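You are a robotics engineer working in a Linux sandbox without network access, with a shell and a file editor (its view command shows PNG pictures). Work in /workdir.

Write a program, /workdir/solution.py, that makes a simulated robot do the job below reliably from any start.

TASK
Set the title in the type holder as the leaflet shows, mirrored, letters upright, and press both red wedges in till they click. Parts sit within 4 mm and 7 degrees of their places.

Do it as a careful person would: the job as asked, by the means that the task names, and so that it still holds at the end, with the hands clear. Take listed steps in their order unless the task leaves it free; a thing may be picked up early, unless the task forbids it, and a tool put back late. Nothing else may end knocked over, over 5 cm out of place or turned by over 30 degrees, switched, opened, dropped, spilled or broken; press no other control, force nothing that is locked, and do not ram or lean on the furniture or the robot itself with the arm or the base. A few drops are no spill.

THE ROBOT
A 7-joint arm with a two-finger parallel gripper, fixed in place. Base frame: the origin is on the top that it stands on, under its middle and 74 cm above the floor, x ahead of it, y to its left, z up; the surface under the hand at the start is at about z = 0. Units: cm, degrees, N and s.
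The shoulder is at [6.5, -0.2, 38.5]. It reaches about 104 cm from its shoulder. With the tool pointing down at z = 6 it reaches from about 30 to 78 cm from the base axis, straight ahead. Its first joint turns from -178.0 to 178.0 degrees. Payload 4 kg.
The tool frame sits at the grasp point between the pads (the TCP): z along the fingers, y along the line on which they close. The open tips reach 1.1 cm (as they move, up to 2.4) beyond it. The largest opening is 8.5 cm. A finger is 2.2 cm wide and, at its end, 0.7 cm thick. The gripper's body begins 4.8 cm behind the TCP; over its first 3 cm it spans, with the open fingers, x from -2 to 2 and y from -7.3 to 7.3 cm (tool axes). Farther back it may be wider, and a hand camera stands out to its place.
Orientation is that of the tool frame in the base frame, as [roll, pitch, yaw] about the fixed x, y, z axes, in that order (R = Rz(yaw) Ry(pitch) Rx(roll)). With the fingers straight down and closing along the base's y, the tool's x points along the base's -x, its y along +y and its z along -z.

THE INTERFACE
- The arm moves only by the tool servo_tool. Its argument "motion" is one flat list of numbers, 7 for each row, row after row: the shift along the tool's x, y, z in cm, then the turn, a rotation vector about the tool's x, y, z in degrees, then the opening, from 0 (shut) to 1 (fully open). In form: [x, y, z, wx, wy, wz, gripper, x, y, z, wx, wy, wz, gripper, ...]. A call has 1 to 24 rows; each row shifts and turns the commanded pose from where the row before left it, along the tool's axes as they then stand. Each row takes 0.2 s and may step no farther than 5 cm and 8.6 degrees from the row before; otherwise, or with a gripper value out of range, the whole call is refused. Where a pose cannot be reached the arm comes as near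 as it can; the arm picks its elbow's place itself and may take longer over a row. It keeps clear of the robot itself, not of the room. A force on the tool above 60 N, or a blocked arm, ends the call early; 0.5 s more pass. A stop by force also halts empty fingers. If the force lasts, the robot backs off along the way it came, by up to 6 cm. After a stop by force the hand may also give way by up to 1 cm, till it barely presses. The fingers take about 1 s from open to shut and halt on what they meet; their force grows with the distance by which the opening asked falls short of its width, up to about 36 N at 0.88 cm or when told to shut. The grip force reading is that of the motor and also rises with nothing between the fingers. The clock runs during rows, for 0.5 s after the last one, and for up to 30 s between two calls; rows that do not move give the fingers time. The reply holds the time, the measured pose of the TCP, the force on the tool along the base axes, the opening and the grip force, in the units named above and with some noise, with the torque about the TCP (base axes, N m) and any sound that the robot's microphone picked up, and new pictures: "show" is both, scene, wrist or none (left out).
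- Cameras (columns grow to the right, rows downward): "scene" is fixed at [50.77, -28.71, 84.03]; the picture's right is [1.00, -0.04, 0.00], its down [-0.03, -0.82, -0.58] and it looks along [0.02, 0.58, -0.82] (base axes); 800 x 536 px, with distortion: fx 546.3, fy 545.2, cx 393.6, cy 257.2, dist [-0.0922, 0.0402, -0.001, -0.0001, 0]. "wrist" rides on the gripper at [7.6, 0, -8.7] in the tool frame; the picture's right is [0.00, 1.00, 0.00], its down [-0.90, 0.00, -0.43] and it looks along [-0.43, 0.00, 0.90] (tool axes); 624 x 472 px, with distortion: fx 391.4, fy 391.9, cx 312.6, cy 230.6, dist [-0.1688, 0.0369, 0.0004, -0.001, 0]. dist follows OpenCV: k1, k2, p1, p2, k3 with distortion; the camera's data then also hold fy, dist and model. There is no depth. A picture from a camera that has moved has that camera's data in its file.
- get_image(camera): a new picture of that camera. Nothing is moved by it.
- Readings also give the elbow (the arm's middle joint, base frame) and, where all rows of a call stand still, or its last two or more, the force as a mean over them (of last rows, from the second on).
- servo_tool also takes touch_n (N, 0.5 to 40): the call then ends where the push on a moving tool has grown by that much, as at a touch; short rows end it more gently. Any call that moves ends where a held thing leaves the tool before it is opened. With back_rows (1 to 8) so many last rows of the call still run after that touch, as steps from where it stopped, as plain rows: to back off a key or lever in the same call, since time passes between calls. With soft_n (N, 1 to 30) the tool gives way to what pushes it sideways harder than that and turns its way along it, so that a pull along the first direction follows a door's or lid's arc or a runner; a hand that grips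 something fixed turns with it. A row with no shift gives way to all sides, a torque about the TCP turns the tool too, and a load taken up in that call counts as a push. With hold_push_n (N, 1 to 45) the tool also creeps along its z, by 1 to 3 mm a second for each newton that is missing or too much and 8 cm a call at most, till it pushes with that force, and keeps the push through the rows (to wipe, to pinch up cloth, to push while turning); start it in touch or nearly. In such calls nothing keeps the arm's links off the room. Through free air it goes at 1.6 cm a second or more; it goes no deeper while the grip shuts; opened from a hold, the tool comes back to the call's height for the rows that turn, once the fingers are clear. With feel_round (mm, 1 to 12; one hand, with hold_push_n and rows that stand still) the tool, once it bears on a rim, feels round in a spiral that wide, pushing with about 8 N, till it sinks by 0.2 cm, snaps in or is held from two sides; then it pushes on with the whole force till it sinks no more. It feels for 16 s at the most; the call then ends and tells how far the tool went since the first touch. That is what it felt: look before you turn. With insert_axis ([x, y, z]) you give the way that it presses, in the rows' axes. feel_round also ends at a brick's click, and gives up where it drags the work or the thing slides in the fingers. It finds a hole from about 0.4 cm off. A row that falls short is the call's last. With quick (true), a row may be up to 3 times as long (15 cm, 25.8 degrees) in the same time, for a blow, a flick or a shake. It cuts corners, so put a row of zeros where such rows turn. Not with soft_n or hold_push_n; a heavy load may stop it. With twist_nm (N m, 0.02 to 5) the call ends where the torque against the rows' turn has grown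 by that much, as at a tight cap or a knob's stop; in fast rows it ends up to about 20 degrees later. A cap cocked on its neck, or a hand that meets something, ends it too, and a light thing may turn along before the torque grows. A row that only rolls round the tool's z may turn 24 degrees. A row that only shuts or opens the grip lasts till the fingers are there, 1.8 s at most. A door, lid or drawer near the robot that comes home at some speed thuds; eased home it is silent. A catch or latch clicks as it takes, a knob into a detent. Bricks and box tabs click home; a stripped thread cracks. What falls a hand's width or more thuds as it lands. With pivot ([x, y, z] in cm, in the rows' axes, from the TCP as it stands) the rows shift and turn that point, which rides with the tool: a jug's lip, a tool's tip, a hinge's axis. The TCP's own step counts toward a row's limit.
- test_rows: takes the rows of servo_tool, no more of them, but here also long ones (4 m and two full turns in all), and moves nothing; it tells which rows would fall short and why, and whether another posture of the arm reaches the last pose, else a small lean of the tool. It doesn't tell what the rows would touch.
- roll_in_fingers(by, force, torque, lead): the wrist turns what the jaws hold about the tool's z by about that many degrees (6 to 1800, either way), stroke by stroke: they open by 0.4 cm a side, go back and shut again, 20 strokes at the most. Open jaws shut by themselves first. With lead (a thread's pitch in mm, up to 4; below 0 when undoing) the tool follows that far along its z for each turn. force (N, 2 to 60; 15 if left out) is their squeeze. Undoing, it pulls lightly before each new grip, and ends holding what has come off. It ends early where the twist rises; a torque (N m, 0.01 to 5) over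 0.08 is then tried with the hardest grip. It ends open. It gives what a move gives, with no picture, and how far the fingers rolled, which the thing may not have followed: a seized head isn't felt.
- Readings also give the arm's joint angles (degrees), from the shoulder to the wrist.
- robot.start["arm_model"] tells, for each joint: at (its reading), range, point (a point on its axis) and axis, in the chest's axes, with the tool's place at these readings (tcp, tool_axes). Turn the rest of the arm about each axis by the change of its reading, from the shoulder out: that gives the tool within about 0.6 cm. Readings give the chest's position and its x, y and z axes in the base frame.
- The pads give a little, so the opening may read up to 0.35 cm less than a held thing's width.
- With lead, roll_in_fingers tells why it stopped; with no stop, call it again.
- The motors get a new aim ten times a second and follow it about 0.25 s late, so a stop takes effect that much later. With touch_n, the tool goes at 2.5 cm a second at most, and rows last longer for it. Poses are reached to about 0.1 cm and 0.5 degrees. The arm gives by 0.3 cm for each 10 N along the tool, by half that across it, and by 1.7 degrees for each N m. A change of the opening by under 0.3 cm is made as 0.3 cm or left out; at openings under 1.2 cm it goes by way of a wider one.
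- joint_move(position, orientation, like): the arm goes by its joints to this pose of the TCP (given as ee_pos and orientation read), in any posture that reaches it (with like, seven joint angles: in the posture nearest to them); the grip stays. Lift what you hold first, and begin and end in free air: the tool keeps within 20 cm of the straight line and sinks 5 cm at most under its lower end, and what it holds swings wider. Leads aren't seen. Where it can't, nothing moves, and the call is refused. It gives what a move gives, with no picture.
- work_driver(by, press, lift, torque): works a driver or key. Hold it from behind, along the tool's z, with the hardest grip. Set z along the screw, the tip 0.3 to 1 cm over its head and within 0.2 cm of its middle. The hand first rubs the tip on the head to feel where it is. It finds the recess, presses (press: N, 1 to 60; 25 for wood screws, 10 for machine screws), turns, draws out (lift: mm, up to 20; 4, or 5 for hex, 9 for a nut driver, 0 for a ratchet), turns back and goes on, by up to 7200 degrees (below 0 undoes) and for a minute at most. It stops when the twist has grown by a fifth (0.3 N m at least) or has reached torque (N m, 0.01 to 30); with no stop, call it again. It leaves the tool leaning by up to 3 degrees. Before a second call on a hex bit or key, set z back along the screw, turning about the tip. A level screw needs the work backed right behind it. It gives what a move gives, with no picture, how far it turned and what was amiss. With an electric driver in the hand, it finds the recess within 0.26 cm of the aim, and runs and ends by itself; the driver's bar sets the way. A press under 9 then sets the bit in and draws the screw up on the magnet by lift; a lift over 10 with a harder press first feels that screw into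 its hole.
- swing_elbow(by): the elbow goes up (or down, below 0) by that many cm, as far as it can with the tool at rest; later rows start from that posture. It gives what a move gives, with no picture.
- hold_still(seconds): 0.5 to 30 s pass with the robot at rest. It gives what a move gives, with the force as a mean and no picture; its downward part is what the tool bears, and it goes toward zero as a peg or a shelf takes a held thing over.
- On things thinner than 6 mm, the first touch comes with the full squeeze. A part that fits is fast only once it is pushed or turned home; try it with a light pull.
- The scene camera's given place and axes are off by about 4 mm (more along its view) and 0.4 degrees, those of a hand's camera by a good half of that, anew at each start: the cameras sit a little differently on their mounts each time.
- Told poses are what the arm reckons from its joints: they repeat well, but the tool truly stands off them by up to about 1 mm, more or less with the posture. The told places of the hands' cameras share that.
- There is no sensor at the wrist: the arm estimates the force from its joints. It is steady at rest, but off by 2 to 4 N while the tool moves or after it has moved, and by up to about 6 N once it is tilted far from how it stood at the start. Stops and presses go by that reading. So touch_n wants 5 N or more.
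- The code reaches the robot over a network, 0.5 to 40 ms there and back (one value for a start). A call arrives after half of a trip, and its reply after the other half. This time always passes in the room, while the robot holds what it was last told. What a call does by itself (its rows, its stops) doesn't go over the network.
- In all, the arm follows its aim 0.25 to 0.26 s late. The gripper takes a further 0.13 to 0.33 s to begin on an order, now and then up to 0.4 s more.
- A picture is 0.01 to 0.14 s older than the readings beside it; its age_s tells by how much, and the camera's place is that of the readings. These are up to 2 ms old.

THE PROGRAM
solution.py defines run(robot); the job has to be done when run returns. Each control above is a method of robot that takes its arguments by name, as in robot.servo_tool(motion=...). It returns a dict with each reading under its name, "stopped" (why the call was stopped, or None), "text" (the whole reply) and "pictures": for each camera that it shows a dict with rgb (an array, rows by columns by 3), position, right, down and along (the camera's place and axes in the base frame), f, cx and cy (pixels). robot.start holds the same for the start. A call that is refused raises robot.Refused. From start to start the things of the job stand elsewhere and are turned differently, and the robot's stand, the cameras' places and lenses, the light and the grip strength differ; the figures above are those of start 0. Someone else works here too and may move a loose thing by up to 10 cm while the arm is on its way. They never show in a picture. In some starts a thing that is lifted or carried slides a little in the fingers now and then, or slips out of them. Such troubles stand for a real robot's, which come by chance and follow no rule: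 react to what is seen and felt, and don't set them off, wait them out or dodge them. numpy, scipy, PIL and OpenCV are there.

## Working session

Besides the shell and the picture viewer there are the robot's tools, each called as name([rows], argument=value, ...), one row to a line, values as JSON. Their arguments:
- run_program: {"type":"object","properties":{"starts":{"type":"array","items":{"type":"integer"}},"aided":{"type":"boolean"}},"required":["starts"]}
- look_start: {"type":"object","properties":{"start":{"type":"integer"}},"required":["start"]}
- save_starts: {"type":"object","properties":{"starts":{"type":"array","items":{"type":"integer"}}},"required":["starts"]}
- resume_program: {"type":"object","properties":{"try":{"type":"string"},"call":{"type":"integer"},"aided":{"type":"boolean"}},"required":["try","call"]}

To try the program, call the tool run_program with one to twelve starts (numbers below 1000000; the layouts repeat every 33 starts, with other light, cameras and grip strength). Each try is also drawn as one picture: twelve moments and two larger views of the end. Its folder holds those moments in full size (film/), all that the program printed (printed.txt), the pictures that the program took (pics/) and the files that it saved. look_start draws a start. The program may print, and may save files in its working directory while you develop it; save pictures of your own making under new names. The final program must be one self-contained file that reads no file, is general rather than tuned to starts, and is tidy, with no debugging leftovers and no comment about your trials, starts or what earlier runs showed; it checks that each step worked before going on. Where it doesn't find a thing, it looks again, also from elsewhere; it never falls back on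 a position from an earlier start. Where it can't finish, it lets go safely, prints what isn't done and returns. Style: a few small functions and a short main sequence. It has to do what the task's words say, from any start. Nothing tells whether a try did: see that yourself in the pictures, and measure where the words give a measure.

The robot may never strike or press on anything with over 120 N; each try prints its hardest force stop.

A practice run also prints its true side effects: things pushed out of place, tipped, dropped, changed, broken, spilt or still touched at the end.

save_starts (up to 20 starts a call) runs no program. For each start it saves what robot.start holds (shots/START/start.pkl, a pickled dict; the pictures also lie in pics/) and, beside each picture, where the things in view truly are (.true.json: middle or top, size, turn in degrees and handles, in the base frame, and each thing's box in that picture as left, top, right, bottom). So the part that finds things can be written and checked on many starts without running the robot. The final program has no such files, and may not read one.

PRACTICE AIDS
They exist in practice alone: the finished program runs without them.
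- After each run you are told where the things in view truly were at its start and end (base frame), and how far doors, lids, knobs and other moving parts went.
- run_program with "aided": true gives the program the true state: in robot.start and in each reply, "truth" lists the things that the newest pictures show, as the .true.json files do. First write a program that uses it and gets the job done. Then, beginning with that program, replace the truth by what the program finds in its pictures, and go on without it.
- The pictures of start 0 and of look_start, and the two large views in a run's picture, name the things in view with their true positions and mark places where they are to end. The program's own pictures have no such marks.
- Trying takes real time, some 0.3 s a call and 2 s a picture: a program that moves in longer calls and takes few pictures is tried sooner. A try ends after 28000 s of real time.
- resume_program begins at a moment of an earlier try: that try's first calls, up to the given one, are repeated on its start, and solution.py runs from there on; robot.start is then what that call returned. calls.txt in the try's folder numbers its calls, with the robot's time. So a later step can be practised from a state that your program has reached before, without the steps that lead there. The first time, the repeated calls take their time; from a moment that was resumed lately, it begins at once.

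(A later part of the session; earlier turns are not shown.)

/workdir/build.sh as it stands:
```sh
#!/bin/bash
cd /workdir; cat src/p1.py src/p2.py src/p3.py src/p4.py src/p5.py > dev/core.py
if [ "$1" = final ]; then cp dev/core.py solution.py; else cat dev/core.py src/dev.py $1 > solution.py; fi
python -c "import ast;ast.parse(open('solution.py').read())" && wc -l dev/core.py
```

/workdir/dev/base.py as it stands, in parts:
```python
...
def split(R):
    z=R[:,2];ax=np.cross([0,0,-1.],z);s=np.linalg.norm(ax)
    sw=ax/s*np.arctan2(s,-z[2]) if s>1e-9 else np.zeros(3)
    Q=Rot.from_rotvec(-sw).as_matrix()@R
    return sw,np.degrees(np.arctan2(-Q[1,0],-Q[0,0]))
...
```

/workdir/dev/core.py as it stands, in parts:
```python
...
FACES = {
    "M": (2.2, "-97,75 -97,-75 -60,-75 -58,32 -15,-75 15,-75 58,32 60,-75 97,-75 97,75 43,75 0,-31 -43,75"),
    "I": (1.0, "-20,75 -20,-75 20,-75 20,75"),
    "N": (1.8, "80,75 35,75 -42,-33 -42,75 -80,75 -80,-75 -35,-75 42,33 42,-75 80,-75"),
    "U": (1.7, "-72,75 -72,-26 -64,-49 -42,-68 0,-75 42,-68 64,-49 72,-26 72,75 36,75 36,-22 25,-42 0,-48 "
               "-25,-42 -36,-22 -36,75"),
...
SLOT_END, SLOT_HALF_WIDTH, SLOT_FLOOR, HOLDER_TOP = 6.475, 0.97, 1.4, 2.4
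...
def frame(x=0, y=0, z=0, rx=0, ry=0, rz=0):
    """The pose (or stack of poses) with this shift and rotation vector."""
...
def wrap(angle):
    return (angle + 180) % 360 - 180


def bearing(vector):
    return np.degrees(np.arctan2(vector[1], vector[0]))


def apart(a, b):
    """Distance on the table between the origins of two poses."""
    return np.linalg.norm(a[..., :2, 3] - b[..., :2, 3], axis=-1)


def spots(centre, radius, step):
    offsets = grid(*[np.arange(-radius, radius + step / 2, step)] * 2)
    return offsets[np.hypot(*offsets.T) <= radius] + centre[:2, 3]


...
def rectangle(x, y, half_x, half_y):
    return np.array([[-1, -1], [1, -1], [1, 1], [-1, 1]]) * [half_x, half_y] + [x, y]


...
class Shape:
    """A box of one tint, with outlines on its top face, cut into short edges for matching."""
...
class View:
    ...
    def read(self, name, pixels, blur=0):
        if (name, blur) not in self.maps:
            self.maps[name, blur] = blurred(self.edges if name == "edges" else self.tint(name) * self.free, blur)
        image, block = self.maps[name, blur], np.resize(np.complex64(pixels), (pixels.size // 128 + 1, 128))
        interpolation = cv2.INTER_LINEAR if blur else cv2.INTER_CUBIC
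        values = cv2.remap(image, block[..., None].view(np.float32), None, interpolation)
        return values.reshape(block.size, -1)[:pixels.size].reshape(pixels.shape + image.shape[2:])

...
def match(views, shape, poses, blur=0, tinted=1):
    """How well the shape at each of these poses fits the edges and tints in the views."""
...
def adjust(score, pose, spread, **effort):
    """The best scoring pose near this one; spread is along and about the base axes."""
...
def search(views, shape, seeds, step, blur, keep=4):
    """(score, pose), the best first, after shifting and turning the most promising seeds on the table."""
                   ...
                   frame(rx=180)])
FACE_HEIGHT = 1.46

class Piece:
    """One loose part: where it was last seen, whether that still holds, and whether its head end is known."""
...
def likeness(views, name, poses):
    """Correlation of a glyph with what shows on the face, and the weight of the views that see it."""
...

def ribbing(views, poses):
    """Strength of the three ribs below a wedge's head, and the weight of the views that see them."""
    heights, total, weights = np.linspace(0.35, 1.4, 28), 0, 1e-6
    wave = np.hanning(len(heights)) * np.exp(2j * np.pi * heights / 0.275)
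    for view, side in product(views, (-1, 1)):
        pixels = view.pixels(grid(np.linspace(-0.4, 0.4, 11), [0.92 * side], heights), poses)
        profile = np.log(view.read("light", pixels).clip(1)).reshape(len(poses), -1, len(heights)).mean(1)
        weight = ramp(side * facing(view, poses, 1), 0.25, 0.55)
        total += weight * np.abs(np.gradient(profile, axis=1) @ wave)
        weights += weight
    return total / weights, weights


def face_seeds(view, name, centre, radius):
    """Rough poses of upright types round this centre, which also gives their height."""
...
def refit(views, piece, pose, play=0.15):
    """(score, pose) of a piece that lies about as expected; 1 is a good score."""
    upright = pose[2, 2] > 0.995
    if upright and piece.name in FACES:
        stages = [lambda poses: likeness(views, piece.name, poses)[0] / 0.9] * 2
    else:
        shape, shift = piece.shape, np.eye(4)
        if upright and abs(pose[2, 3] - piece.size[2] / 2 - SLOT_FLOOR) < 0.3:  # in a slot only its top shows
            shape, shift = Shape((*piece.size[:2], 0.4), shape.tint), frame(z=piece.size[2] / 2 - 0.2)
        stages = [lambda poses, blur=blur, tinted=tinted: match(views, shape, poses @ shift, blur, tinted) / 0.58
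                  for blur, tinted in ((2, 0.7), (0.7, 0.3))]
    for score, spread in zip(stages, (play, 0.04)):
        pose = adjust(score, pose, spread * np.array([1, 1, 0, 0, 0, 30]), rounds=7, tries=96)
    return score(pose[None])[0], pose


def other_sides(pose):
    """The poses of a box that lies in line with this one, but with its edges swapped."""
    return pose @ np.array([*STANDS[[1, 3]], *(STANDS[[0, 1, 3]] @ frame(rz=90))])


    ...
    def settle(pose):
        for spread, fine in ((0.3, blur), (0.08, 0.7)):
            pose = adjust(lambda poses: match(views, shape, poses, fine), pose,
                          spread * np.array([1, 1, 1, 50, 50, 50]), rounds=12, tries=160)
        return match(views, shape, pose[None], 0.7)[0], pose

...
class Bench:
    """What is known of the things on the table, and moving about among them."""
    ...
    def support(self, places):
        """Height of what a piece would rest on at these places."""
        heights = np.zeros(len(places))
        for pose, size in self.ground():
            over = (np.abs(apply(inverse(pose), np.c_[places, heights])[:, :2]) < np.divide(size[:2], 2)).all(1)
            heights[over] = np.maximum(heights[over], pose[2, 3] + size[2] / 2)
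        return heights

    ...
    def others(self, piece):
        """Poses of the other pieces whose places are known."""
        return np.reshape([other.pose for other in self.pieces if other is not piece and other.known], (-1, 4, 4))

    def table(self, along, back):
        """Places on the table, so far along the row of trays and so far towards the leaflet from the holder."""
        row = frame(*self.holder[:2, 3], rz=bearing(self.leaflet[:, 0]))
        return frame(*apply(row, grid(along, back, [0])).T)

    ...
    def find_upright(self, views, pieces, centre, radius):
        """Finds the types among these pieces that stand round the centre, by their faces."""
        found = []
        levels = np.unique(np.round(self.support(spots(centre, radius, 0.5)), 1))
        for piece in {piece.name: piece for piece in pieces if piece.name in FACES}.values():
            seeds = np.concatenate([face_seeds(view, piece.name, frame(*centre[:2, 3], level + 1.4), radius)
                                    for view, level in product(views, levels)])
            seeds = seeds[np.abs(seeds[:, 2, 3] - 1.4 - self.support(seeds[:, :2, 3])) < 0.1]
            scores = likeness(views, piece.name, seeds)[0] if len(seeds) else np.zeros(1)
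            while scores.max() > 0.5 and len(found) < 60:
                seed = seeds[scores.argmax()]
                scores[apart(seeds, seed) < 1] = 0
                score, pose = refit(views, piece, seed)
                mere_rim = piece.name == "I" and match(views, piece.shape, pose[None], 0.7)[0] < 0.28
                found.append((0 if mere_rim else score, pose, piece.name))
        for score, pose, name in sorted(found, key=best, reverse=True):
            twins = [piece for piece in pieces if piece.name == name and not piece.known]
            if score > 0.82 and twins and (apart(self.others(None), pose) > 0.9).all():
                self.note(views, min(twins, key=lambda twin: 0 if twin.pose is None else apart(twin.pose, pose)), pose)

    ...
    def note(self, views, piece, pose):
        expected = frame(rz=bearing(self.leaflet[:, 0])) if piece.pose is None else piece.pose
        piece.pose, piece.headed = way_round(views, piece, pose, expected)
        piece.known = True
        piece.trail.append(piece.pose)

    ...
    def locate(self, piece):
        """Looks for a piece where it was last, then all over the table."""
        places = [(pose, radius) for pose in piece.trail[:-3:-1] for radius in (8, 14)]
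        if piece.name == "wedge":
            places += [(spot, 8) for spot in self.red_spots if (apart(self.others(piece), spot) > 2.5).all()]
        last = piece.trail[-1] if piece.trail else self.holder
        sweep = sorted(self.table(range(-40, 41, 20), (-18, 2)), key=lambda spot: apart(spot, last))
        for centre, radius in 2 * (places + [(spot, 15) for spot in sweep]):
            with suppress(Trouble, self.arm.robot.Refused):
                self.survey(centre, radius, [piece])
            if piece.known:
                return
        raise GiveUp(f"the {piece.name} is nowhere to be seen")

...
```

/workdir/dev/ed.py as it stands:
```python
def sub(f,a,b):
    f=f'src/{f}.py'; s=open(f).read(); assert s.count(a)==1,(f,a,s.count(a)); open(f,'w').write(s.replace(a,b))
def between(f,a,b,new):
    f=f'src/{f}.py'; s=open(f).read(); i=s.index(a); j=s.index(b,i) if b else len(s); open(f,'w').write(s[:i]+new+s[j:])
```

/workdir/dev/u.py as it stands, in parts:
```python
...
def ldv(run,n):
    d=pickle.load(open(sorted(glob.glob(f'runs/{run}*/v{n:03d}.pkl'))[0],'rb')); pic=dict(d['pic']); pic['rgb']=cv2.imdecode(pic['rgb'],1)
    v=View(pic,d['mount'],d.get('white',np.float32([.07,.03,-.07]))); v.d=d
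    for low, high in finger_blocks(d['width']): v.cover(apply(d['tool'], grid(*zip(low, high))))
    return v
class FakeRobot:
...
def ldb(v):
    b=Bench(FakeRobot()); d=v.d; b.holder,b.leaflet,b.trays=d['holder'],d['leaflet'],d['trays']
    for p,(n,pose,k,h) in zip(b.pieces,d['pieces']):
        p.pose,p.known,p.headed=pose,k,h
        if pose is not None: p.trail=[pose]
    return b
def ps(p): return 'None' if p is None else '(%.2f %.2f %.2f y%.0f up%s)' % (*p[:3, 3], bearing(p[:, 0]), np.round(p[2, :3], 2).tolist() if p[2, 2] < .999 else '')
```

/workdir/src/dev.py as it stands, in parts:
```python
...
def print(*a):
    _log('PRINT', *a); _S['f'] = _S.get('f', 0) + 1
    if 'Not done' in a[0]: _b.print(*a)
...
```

View /workdir/dev/m.png

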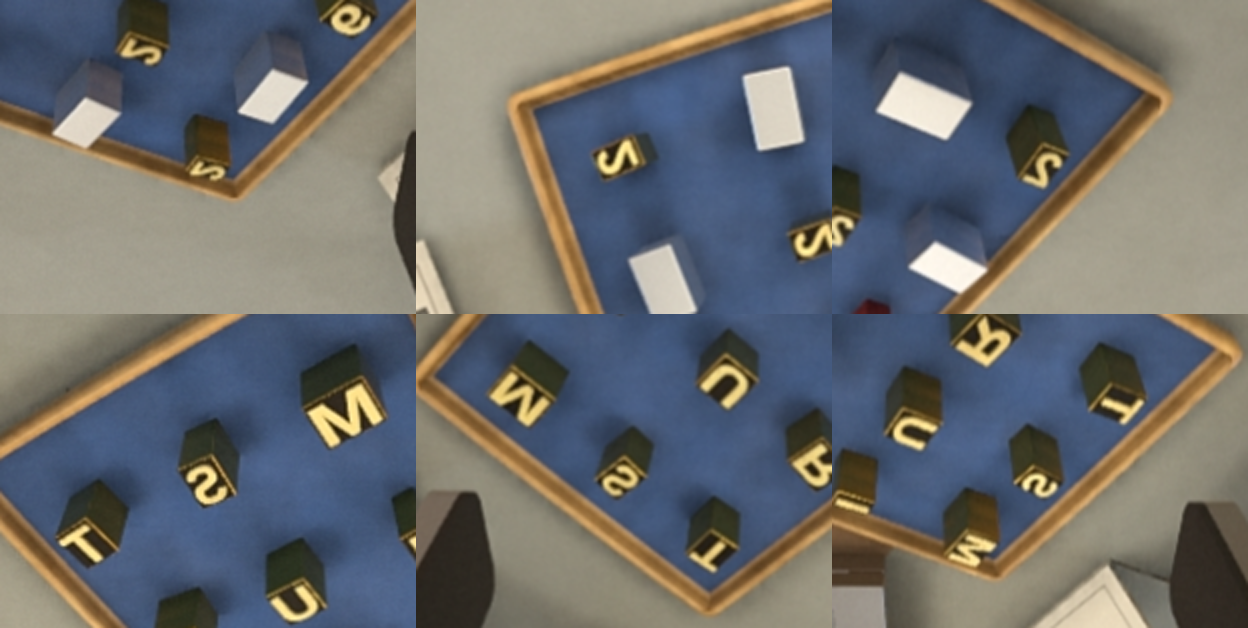

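```bash
cd /workdir && nproc && cat > dev/t.py <<'E'
import os; os.environ['OMP_NUM_THREADS']=os.environ['OPENBLAS_NUM_THREADS']='1'
exec(open('dev/core.py').read());exec(open('dev/u.py').read())
from multiprocessing import Pool
def f(d):
    run=d[5:]
    try: b=ldb(ldv(run,14))
    except Exception: return
    out=[];zs=[]
    for ns in ((8,9,10),(11,12,13)):
        V=[ldv(run,k) for k in ns]; c=np.mean([v.d['tool'] for v in V],0); t=min(b.trays,key=lambda t:apart(t[0],c))
        t=b.trays[ns[0]==11]
        for p in b.pieces:
            if p.name in FACES and p.known and apart(p.pose,t[0])<13:
                s,q=refit(V,p,p.pose); Z=np.arange(-.4,.41,.05); sc=[refit(V,p,frame(z=z)@q,.05)[0] for z in Z[::2]]
                out.append((s,max(sc),p.name)); zs.append(Z[::2][np.argmax(sc)])
    if not out: return
    return '%s mount %s min %.2f %s (z-free %.2f) mean %.2f dz %.2f±%.2f n%d'%(run,V[0].d['mount'][:3,3],min(out)[0],min(out)[2],min(o[1] for o in out),np.mean([o[0] for o in out]),np.mean(zs),np.std(zs),len(out))
with Pool(4) as P:
    for r in P.imap(f,sorted(glob.glob('runs/028*')+glob.glob('runs/037*')+glob.glob('runs/030*'))): print(r)
E
time python dev/t.py
```

```text
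2
028_start210 mount [-0.12  0.13  0.24] min 0.89 2 (z-free 0.94) mean 0.99 dz -0.01±0.03 n13
028_start214 mount [-0.02 -0.18 -0.49] min 0.95 S (z-free 0.96) mean 0.99 dz -0.02±0.04 n13
028_start216 mount [-0.16  0.11  0.04] min 0.84 M (z-free 0.92) mean 0.91 dz -0.06±0.05 n13
028_start224 mount [-0.11  0.16  0.41] min 0.94 M (z-free 0.94) mean 0.98 dz -0.00±0.00 n13
028_start229 mount [-0.03  0.11 -0.17] min 0.88 E (z-free 0.88) mean 0.92 dz -0.00±0.00 n13
028_start242 mount [-0.19 -0.15 -0.09] min 0.94 E (z-free 0.94) mean 0.99 dz -0.01±0.03 n13
028_start248 mount [ 0.18 -0.01 -0.05] min 0.86 E (z-free 0.96) mean 0.95 dz -0.06±0.05 n13
028_start255 mount [-0.12 -0.07  0.13] min 0.82 S (z-free 0.82) mean 0.89 dz -0.02±0.04 n12
028_start271 mount [ 0.09  0.14 -0.58] min 0.86 E (z-free 0.91) mean 0.93 dz -0.06±0.05 n13
028_start282 mount [0.12 0.13 0.4 ] min 0.82 S (z-free 0.85) mean 0.87 dz -0.09±0.03 n12
028_start294 mount [-0.07  0.13 -0.27] min 0.93 2 (z-free 0.93) mean 0.97 dz -0.00±0.00 n13
028_start64 mount [ 0.08 -0.01 -0.18] min 0.89 2 (z-free 0.90) mean 0.95 dz -0.02±0.04 n13
030_start264 mount [-0.02 -0.03 -0.51] min 0.87 E (z-free 0.87) mean 0.93 dz -0.02±0.04 n13
030_start265 mount [-0.11 -0.18 -0.11] min 0.94 E (z-free 0.94) mean 0.97 dz -0.00±0.00 n13
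030_start266 mount [-0.23  0.33 -0.02] min 0.94 2 (z-free 0.94) mean 0.98 dz -0.00±0.00 n13
030_start267 mount [ 0.12  0.17 -0.08] min 0.86 2 (z-free 0.86) mean 0.91 dz -0.00±0.00 n13
030_start268 mount [ 0.11 -0.13 -0.4 ] min 0.90 2 (z-free 0.92) mean 0.95 dz -0.03±0.05 n13
030_start270 mount [ 0.18  0.12 -0.37] min 0.88 2 (z-free 0.93) mean 0.96 dz -0.03±0.05 n13
030_start272 mount [ 0.03  0.07 -0.06] min 0.87 M (z-free 0.91) mean 0.92 dz -0.04±0.05 n10
030_start277 mount [0.01 0.15 0.03] min 0.93 E (z-free 0.93) mean 0.97 dz -0.00±0.00 n13
030_start279 mount [ 0.11  0.13 -0.24] min 0.83 E (z-free 0.96) mean 0.93 dz -0.09±0.03 n13
030_start286 mount [-0.18  0.33 -0.48] min 0.89 M (z-free 0.93) mean 0.94 dz -0.06±0.05 n13
030_start287 mount [-0.23  0.18 -0.02] min 0.91 E (z-free 0.91) mean 0.95 dz -0.02±0.04 n13
030_start289 mount [-0.08 -0.1   0.41] min 0.90 E (z-free 0.90) mean 0.95 dz -0.02±0.04 n13
037_start160 mount [-0.08  0.11 -0.62] min 0.94 S (z-free 0.94) mean 0.97 dz -0.01±0.03 n13
037_start210 mount [-0.13  0.07  0.26] min 0.92 2 (z-free 0.92) mean 1.00 dz -0.00±0.00 n13
037_start269 mount [ 0.05 -0.19  0.06] min 0.84 5 (z-free 0.84) mean 0.91 dz -0.03±0.04 n11
037_start273 mount [ 0.12  0.14 -0.08] min 0.83 5 (z-free 0.87) mean 0.91 dz -0.05±0.05 n13
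037_start275 mount [ 0.09 -0.1  -0.08] min 0.92 E (z-free 0.92) mean 0.97 dz -0.00±0.00 n13
037_start278 mount [-0.09  0.23  0.06] min 0.91 M (z-free 0.92) mean 0.95 dz -0.03±0.05 n13
037_start280 mount [ 0.    0.21 -0.29] min 0.82 2 (z-free 0.89) mean 0.90 dz -0.10±0.00 n13
037_start284 mount [-0.23  0.09  0.23] min 0.91 E (z-free 0.91) mean 0.96 dz -0.00±0.00 n13
037_start289 mount [-0.06 -0.12  0.41] min 0.90 E (z-free 0.90) mean 0.96 dz -0.01±0.03 n13
037_start291 mount [ 0.12  0.03 -0.55] min 0.84 M (z-free 0.92) mean 0.89 dz -0.10±0.00 n11
037_start293 mount [-0.15  0.03 -0.37] min 0.88 E (z-free 0.88) mean 0.95 dz -0.00±0.00 n13
037_start64 mount [ 0.04  0.01 -0.2 ] min 0.87 2 (z-free 0.89) mean 0.93 dz -0.05±0.05 n13
real	2m29.331s
user	4m53.374s
sys	0m0.512s
```

```bash
cd /workdir && cat > dev/t.py <<'E'
import os; os.environ['OMP_NUM_THREADS']=os.environ['OPENBLAS_NUM_THREADS']='1'
exec(open('dev/core.py').read());exec(open('dev/u.py').read())
from multiprocessing import Pool
cv2.setNumThreads(1)
FACE_HEIGHT=1.43
def resemblance(views, name, pose):
    near = pose @ frame(*spots(frame(), 0.12, 0.03).T)
    scores, weights = np.max([likeness([view], name, near) for view in views], 2).T
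    return np.average(scores, weights=weights) / 0.9
N = {'two':'2','zero':'0','six':'6','five':'5'}
def f(d):
    run=d[5:]; b=ldb(ldv(run,14)); tr=[];fa=[];bg=[]
    for ns in ((8,9,10),(11,12,13)):
        views=[ldv(run,k) for k in ns]; centre=b.trays[ns[0]==11][0]; radius=13
        T={(N.get(t['name'].split()[1],t['name'].split()[1].upper()),*t['centre'][:2]) for v in views for t in v.d['truth'] if t['name'].endswith(' type')}
        found=[]
        levels = np.unique(np.round(b.support(spots(centre, radius, 0.5)), 1))
        for name in FACES:
            piece=Piece(name)
            seeds = np.concatenate([face_seeds(view, name, frame(*centre[:2, 3], level + 1.4), radius) for view, level in product(views, levels)])
            seeds = seeds[np.abs(seeds[:, 2, 3] - 1.4 - b.support(seeds[:, :2, 3])) < 0.1]
            scores = likeness(views, name, seeds)[0] if len(seeds) else np.zeros(1)
            while scores.max() > 0.4:
                s0=scores.max(); seed = seeds[scores.argmax()]; scores[apart(seeds, seed) < 1] = 0
                s,p=refit(views,piece,seed)
                if name=='I' and match(views,piece.shape,p[None],.7)[0]<.28: continue
                found.append((resemblance(views,name,p),s,s0,name,p))
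        found.sort(key=best,reverse=True); taken=[]
        for r,s,s0,n,p in found:
            o=[t for t in taken if apart(t[0],p)<.9]
            if o: fa.append((r,s,o[0][2]-r,n+'/'+o[0][1])); continue
            ok=any(t[0]==n and np.hypot(*(p[:2,3]-t[1:]))<.3 for t in T) or (n in 'R5' and r>.85 and not any(np.hypot(*(p[:2,3]-t[1:]))<1.3 for t in T))
            (tr if ok else bg).append((r,s,s0,n)); 
            if ok: taken.append((p,n,r))
    m=min(fa,key=itemgetter(2))
    return '%s n%d true min %.2f %s old %.2f seed %.2f| false max %.2f %s gap %.2f %s | bg %s cand %d'%(run,len(tr),min(tr)[0],min(tr)[3],min(t[1] for t in tr),min(t[2] for t in tr),max(fa)[0],max(fa)[3],m[2],m[3],'%.2f %s'%(max(bg)[0],max(bg)[3]) if bg else '',len(found))
with Pool(2) as P:
    for r in P.imap(f,['runs/'+x for x in '028_start255 028_start282 030_start272 037_start269 037_start291 037_start280 030_start279 037_start273 037_start210 028_start214'.split()]): print(r)
E
time python dev/t.py
```

```text
028_start255 n13 true min 0.86 2 old 0.81 seed 0.68| false max 0.82 T/U gap 0.13 T/U | bg 0.55 T cand 44
028_start282 n13 true min 0.84 E old 0.80 seed 0.70| false max 0.83 I/U gap 0.11 I/U | bg 0.62 T cand 51
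030_start272 n13 true min 0.91 E old 0.77 seed 0.68| false max 0.83 I/U gap 0.14 I/R | bg 0.61 T cand 46
037_start269 n13 true min 0.87 2 old 0.76 seed 0.63| false max 0.84 I/U gap 0.14 I/U | bg 0.57 T cand 37
037_start291 n13 true min 0.94 S old 0.83 seed 0.67| false max 0.85 I/U gap 0.15 I/U | bg 0.60 T cand 50
037_start280 n13 true min 0.91 2 old 0.86 seed 0.72| false max 0.83 I/U gap 0.14 I/U | bg 0.57 T cand 41
030_start279 n13 true min 0.96 E old 0.90 seed 0.78| false max 0.86 I/U gap 0.15 I/R | bg 0.58 U cand 41
037_start273 n13 true min 0.89 E old 0.88 seed 0.74| false max 0.84 I/U gap 0.13 I/U | bg 0.58 T cand 21
037_start210 n13 true min 0.94 2 old 0.93 seed 0.79| false max 0.87 I/R gap 0.15 I/R | bg 0.62 T cand 26
028_start214 n13 true min 0.98 M old 0.97 seed 0.80| false max 0.85 I/U gap 0.16 I/U | bg 0.58 U cand 22
real	4m3.842s
user	8m0.617s
sys	0m0.562s
```

```bash
cd /workdir && cat > dev/t2.py <<'E'
exec(open('dev/t.py').read().split('N = {')[0])
import re
def f(a):
    run,n,name,c,radius,lying=a
    views=[ldv(run,k) for k in (n-2,n-1,n)]; b=ldb(views[-1]); centre=frame(*c); piece=Piece(name); found=[(0,0,0)]
    levels = np.unique(np.round(b.support(spots(centre, radius, 0.5)), 1))
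    seeds = np.concatenate([face_seeds(view, name, frame(*centre[:2, 3], level + 1.4), radius) for view, level in product(views, levels)])
    seeds = seeds[np.abs(seeds[:, 2, 3] - 1.4 - b.support(seeds[:, :2, 3])) < 0.1]
    scores = likeness(views, name, seeds)[0] if len(seeds) else np.zeros(1)
    while scores.max() > 0.45:
        seed = seeds[scores.argmax()]; scores[apart(seeds, seed) < 1] = 0
        s,p=refit(views,piece,seed); m=match(views,piece.shape,p[None],.7)[0]
        if (name=='I' and m<.28) or (apart(b.others(None),p)<.9).any(): continue
        found.append((resemblance(views,name,p),s,m))
    return (*np.round(max(found),2).tolist(),run,n,name,lying)
J=[]
for d in sorted(glob.glob('runs/03[037]*')):
    L=open(d+'/log.txt').read().split('\n')
    for l,k in zip(L,L[1:]):
        m=re.match(r'\[ *\d+ v(\d+)\] note (\w) .* t(\d+)',l); s=re.search(r'survey \[([^\]]*)\] r(\d+)',k)
        if m and s and int(m[1])>13 and s[2]=='8': J.append((d[5:],int(m[1]),m[2],[float(x) for x in s[1].split()],8,int(m[3])))
with Pool(2) as P: R=P.map(f,J)
A=sorted(r for r in R if r[-1]>3); B=sorted(r for r in R if r[-1]<=3)
print(len(A),len(B)); [print(r) for r in A[-10:]]; print(); [print(r) for r in B[:6]]
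E
time python dev/t2.py
```

```text
298 291
(0, 0, 0, '037_start64', 118, '2', 90)
(0, 0, 0, '037_start64', 122, '2', 90)
(0, 0, 0, '037_start64', 126, '2', 90)
(0, 0, 0, '037_start64', 130, '2', 90)
(0, 0, 0, '037_start64', 134, '2', 90)
(0.57, 0.55, 0.11, '033_start289', 62, 'T', 90)
(0.6, 0.6, -0.01, '037_start160', 53, 'T', 90)
(0.64, 0.62, -0.02, '033_start277', 37, 'T', 90)
(0.67, 0.67, -0.16, '030_start289', 56, 'T', 90)
(0.68, 0.62, -0.03, '037_start278', 61, 'T', 90)

(0, 0, 0, '030_start289', 129, '2', 0)
(0, 0, 0, '037_start291', 112, 'S', 0)
(0, 0, 0, '037_start291', 116, 'S', 0)
(0, 0, 0, '037_start291', 120, 'S', 0)
(0, 0, 0, '037_start291', 124, 'S', 0)
(0.89, 0.89, 0.99, '037_start280', 64, 'E', 0)
real	3m21.064s
user	6m24.543s
sys	0m4.997s
```

```bash
cd /workdir && python - <<'E'
exec(open('dev/ed.py').read())
sub('p2','FACE_HEIGHT = 1.46','FACE_HEIGHT = 1.44')
sub('p2','''def ribbing(views''','''def resemblance(views, name, pose):
    """How like this glyph a face is, where each view may be off by a millimetre; 1 is a good score."""
    near = pose @ frame(*spots(frame(), 0.12, 0.03).T)
    scores, weights = np.max([likeness([view], name, near) for view in views], 2).T
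    return np.average(scores, weights=weights) / 0.9


def ribbing(views''')
between('p2','    upright = pose[2, 2] > 0.995','def other_sides','''    def settle(pose, *scores):
        for score, spread in zip(scores, (play, 0.04)):
            pose = adjust(score, pose, spread * np.array([1, 1, 0, 0, 0, 30]), rounds=7, tries=96)
        return pose

    shape, shift, upright = piece.shape, np.eye(4), pose[2, 2] > 0.995
    if upright and piece.name in FACES:
        pose = settle(pose, *[lambda poses: likeness(views, piece.name, poses)[0]] * 2)
        return resemblance(views, piece.name, pose), pose
    if upright and abs(pose[2, 3] - piece.size[2] / 2 - SLOT_FLOOR) < 0.3:  # in a slot only its top shows
        shape, shift = Shape((*piece.size[:2], 0.4), shape.tint), frame(z=piece.size[2] / 2 - 0.2)
    pose = settle(pose, lambda poses: match(views, shape, poses @ shift, 2, 0.7),
                  lambda poses: match(views, shape, poses @ shift, 0.7, 0.3))
    return match(views, shape, pose[None] @ shift, 0.7, 0.3)[0] / 0.58, pose


''')
between('p4','            while scores.max() > 0.5 and len(found) < 60:','        for score, pose, name in sorted(found','''            for _ in range(12):
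                if scores.max() > 0.45:
                    seed = seeds[scores.argmax()]
                    scores[apart(seeds, seed) < 1] = 0
                    found.append((*refit(views, piece, seed), piece))
''')
between('p4','        for score, pose, name in sorted(found','                self.note(views, min(twins','''        for score, pose, kind in sorted(found, key=best, reverse=True):
            twins = [piece for piece in pieces if piece.name == kind.name and not piece.known]
            has_body = match(views, kind.shape, pose[None], 0.7)[0] > 0.24
            if score > 0.75 and has_body and twins and (apart(self.others(None), pose) > 0.9).all():
''')
sub('p4','''        last = piece.trail[-1] if''','''        if not piece.trail:
            places += [(pose @ frame(*corner), 8) for pose, _ in self.trays for corner in rectangle(0, 0, 4, 4)]
        last = piece.trail[-1] if''')
sub('p4','"""Looks for a piece where it was last, then all over the table."""','"""Looks for a piece where it was last, or closely in the trays, then all over the table."""')
E
./build.sh; sed -n '/def find_upright/,/def misfit/p' src/p4.py
cat > dev/t3.py <<'E'
import os; os.environ['OMP_NUM_THREADS']=os.environ['OPENBLAS_NUM_THREADS']='1'
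exec(open('dev/core.py').read());exec(open('dev/u.py').read())
from multiprocessing import Pool
cv2.setNumThreads(1)
N = {'two':'2','zero':'0','six':'6','five':'5'}
def f(d):
    run=d[5:]; b=ldb(ldv(run,14)); b.pieces=Bench(FakeRobot()).pieces; T=set()
    for ns in ((8,9,10),(11,12,13)):
        views=[ldv(run,k) for k in ns]
        T|={(N.get(t['name'].split()[1],t['name'].split()[1].upper()),*t['centre'][:2],t['yaw']) for v in views for t in v.d['truth'] if t['name'].endswith(' type')}
        b.find_upright(views,[p for p in b.pieces if not p.known],b.trays[ns[0]==11][0],13)
    return run,[p.name+ps(p.pose) for p in b.pieces if p.name in FACES and not (p.known and (p.name in 'R5' or any(t[0]==p.name and np.hypot(*(p.pose[:2,3]-t[1:3]))<.3 and abs(wrap(bearing(p.pose[:,0])-t[3]))<5 for t in T)))]
with Pool(2) as P:
    R=P.map(f,sorted(glob.glob('runs/028*')+glob.glob('runs/037*')+glob.glob('runs/030*')))
print(len(R),[r for r in R if r[1]])
E
time timeout 570 python dev/t3.py
```

```text
1353 dev/core.py
    def find_upright(self, views, pieces, centre, radius):
        """Finds the types among these pieces that stand round the centre, by their faces."""
        found = []
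        levels = np.unique(np.round(self.support(spots(centre, radius, 0.5)), 1))
        for piece in {piece.name: piece for piece in pieces if piece.name in FACES}.values():
            seeds = np.concatenate([face_seeds(view, piece.name, frame(*centre[:2, 3], level + 1.4), radius)
                                    for view, level in product(views, levels)])
            seeds = seeds[np.abs(seeds[:, 2, 3] - 1.4 - self.support(seeds[:, :2, 3])) < 0.1]
            scores = likeness(views, piece.name, seeds)[0] if len(seeds) else np.zeros(1)
            for _ in range(12):
                if scores.max() > 0.45:
                    seed = seeds[scores.argmax()]
                    scores[apart(seeds, seed) < 1] = 0
                    found.append((*refit(views, piece, seed), piece))
        for score, pose, kind in sorted(found, key=best, reverse=True):
            twins = [piece for piece in pieces if piece.name == kind.name and not piece.known]
            has_body = match(views, kind.shape, pose[None], 0.7)[0] > 0.24
            if score > 0.75 and has_body and twins and (apart(self.others(None), pose) > 0.9).all():
                self.note(views, min(twins, key=lambda twin: 0 if twin.pose is None else apart(twin.pose, pose)), pose)

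    def misfit(self, piece, pose):
real	9m30.007s
user	0m0.215s
sys	0m0.044s
```

```bash
cd /workdir && pkill -f dev/t3.py; (nohup python dev/t3.py > dev/t3.out 2>&1 &); echo started
```

```text
started
```

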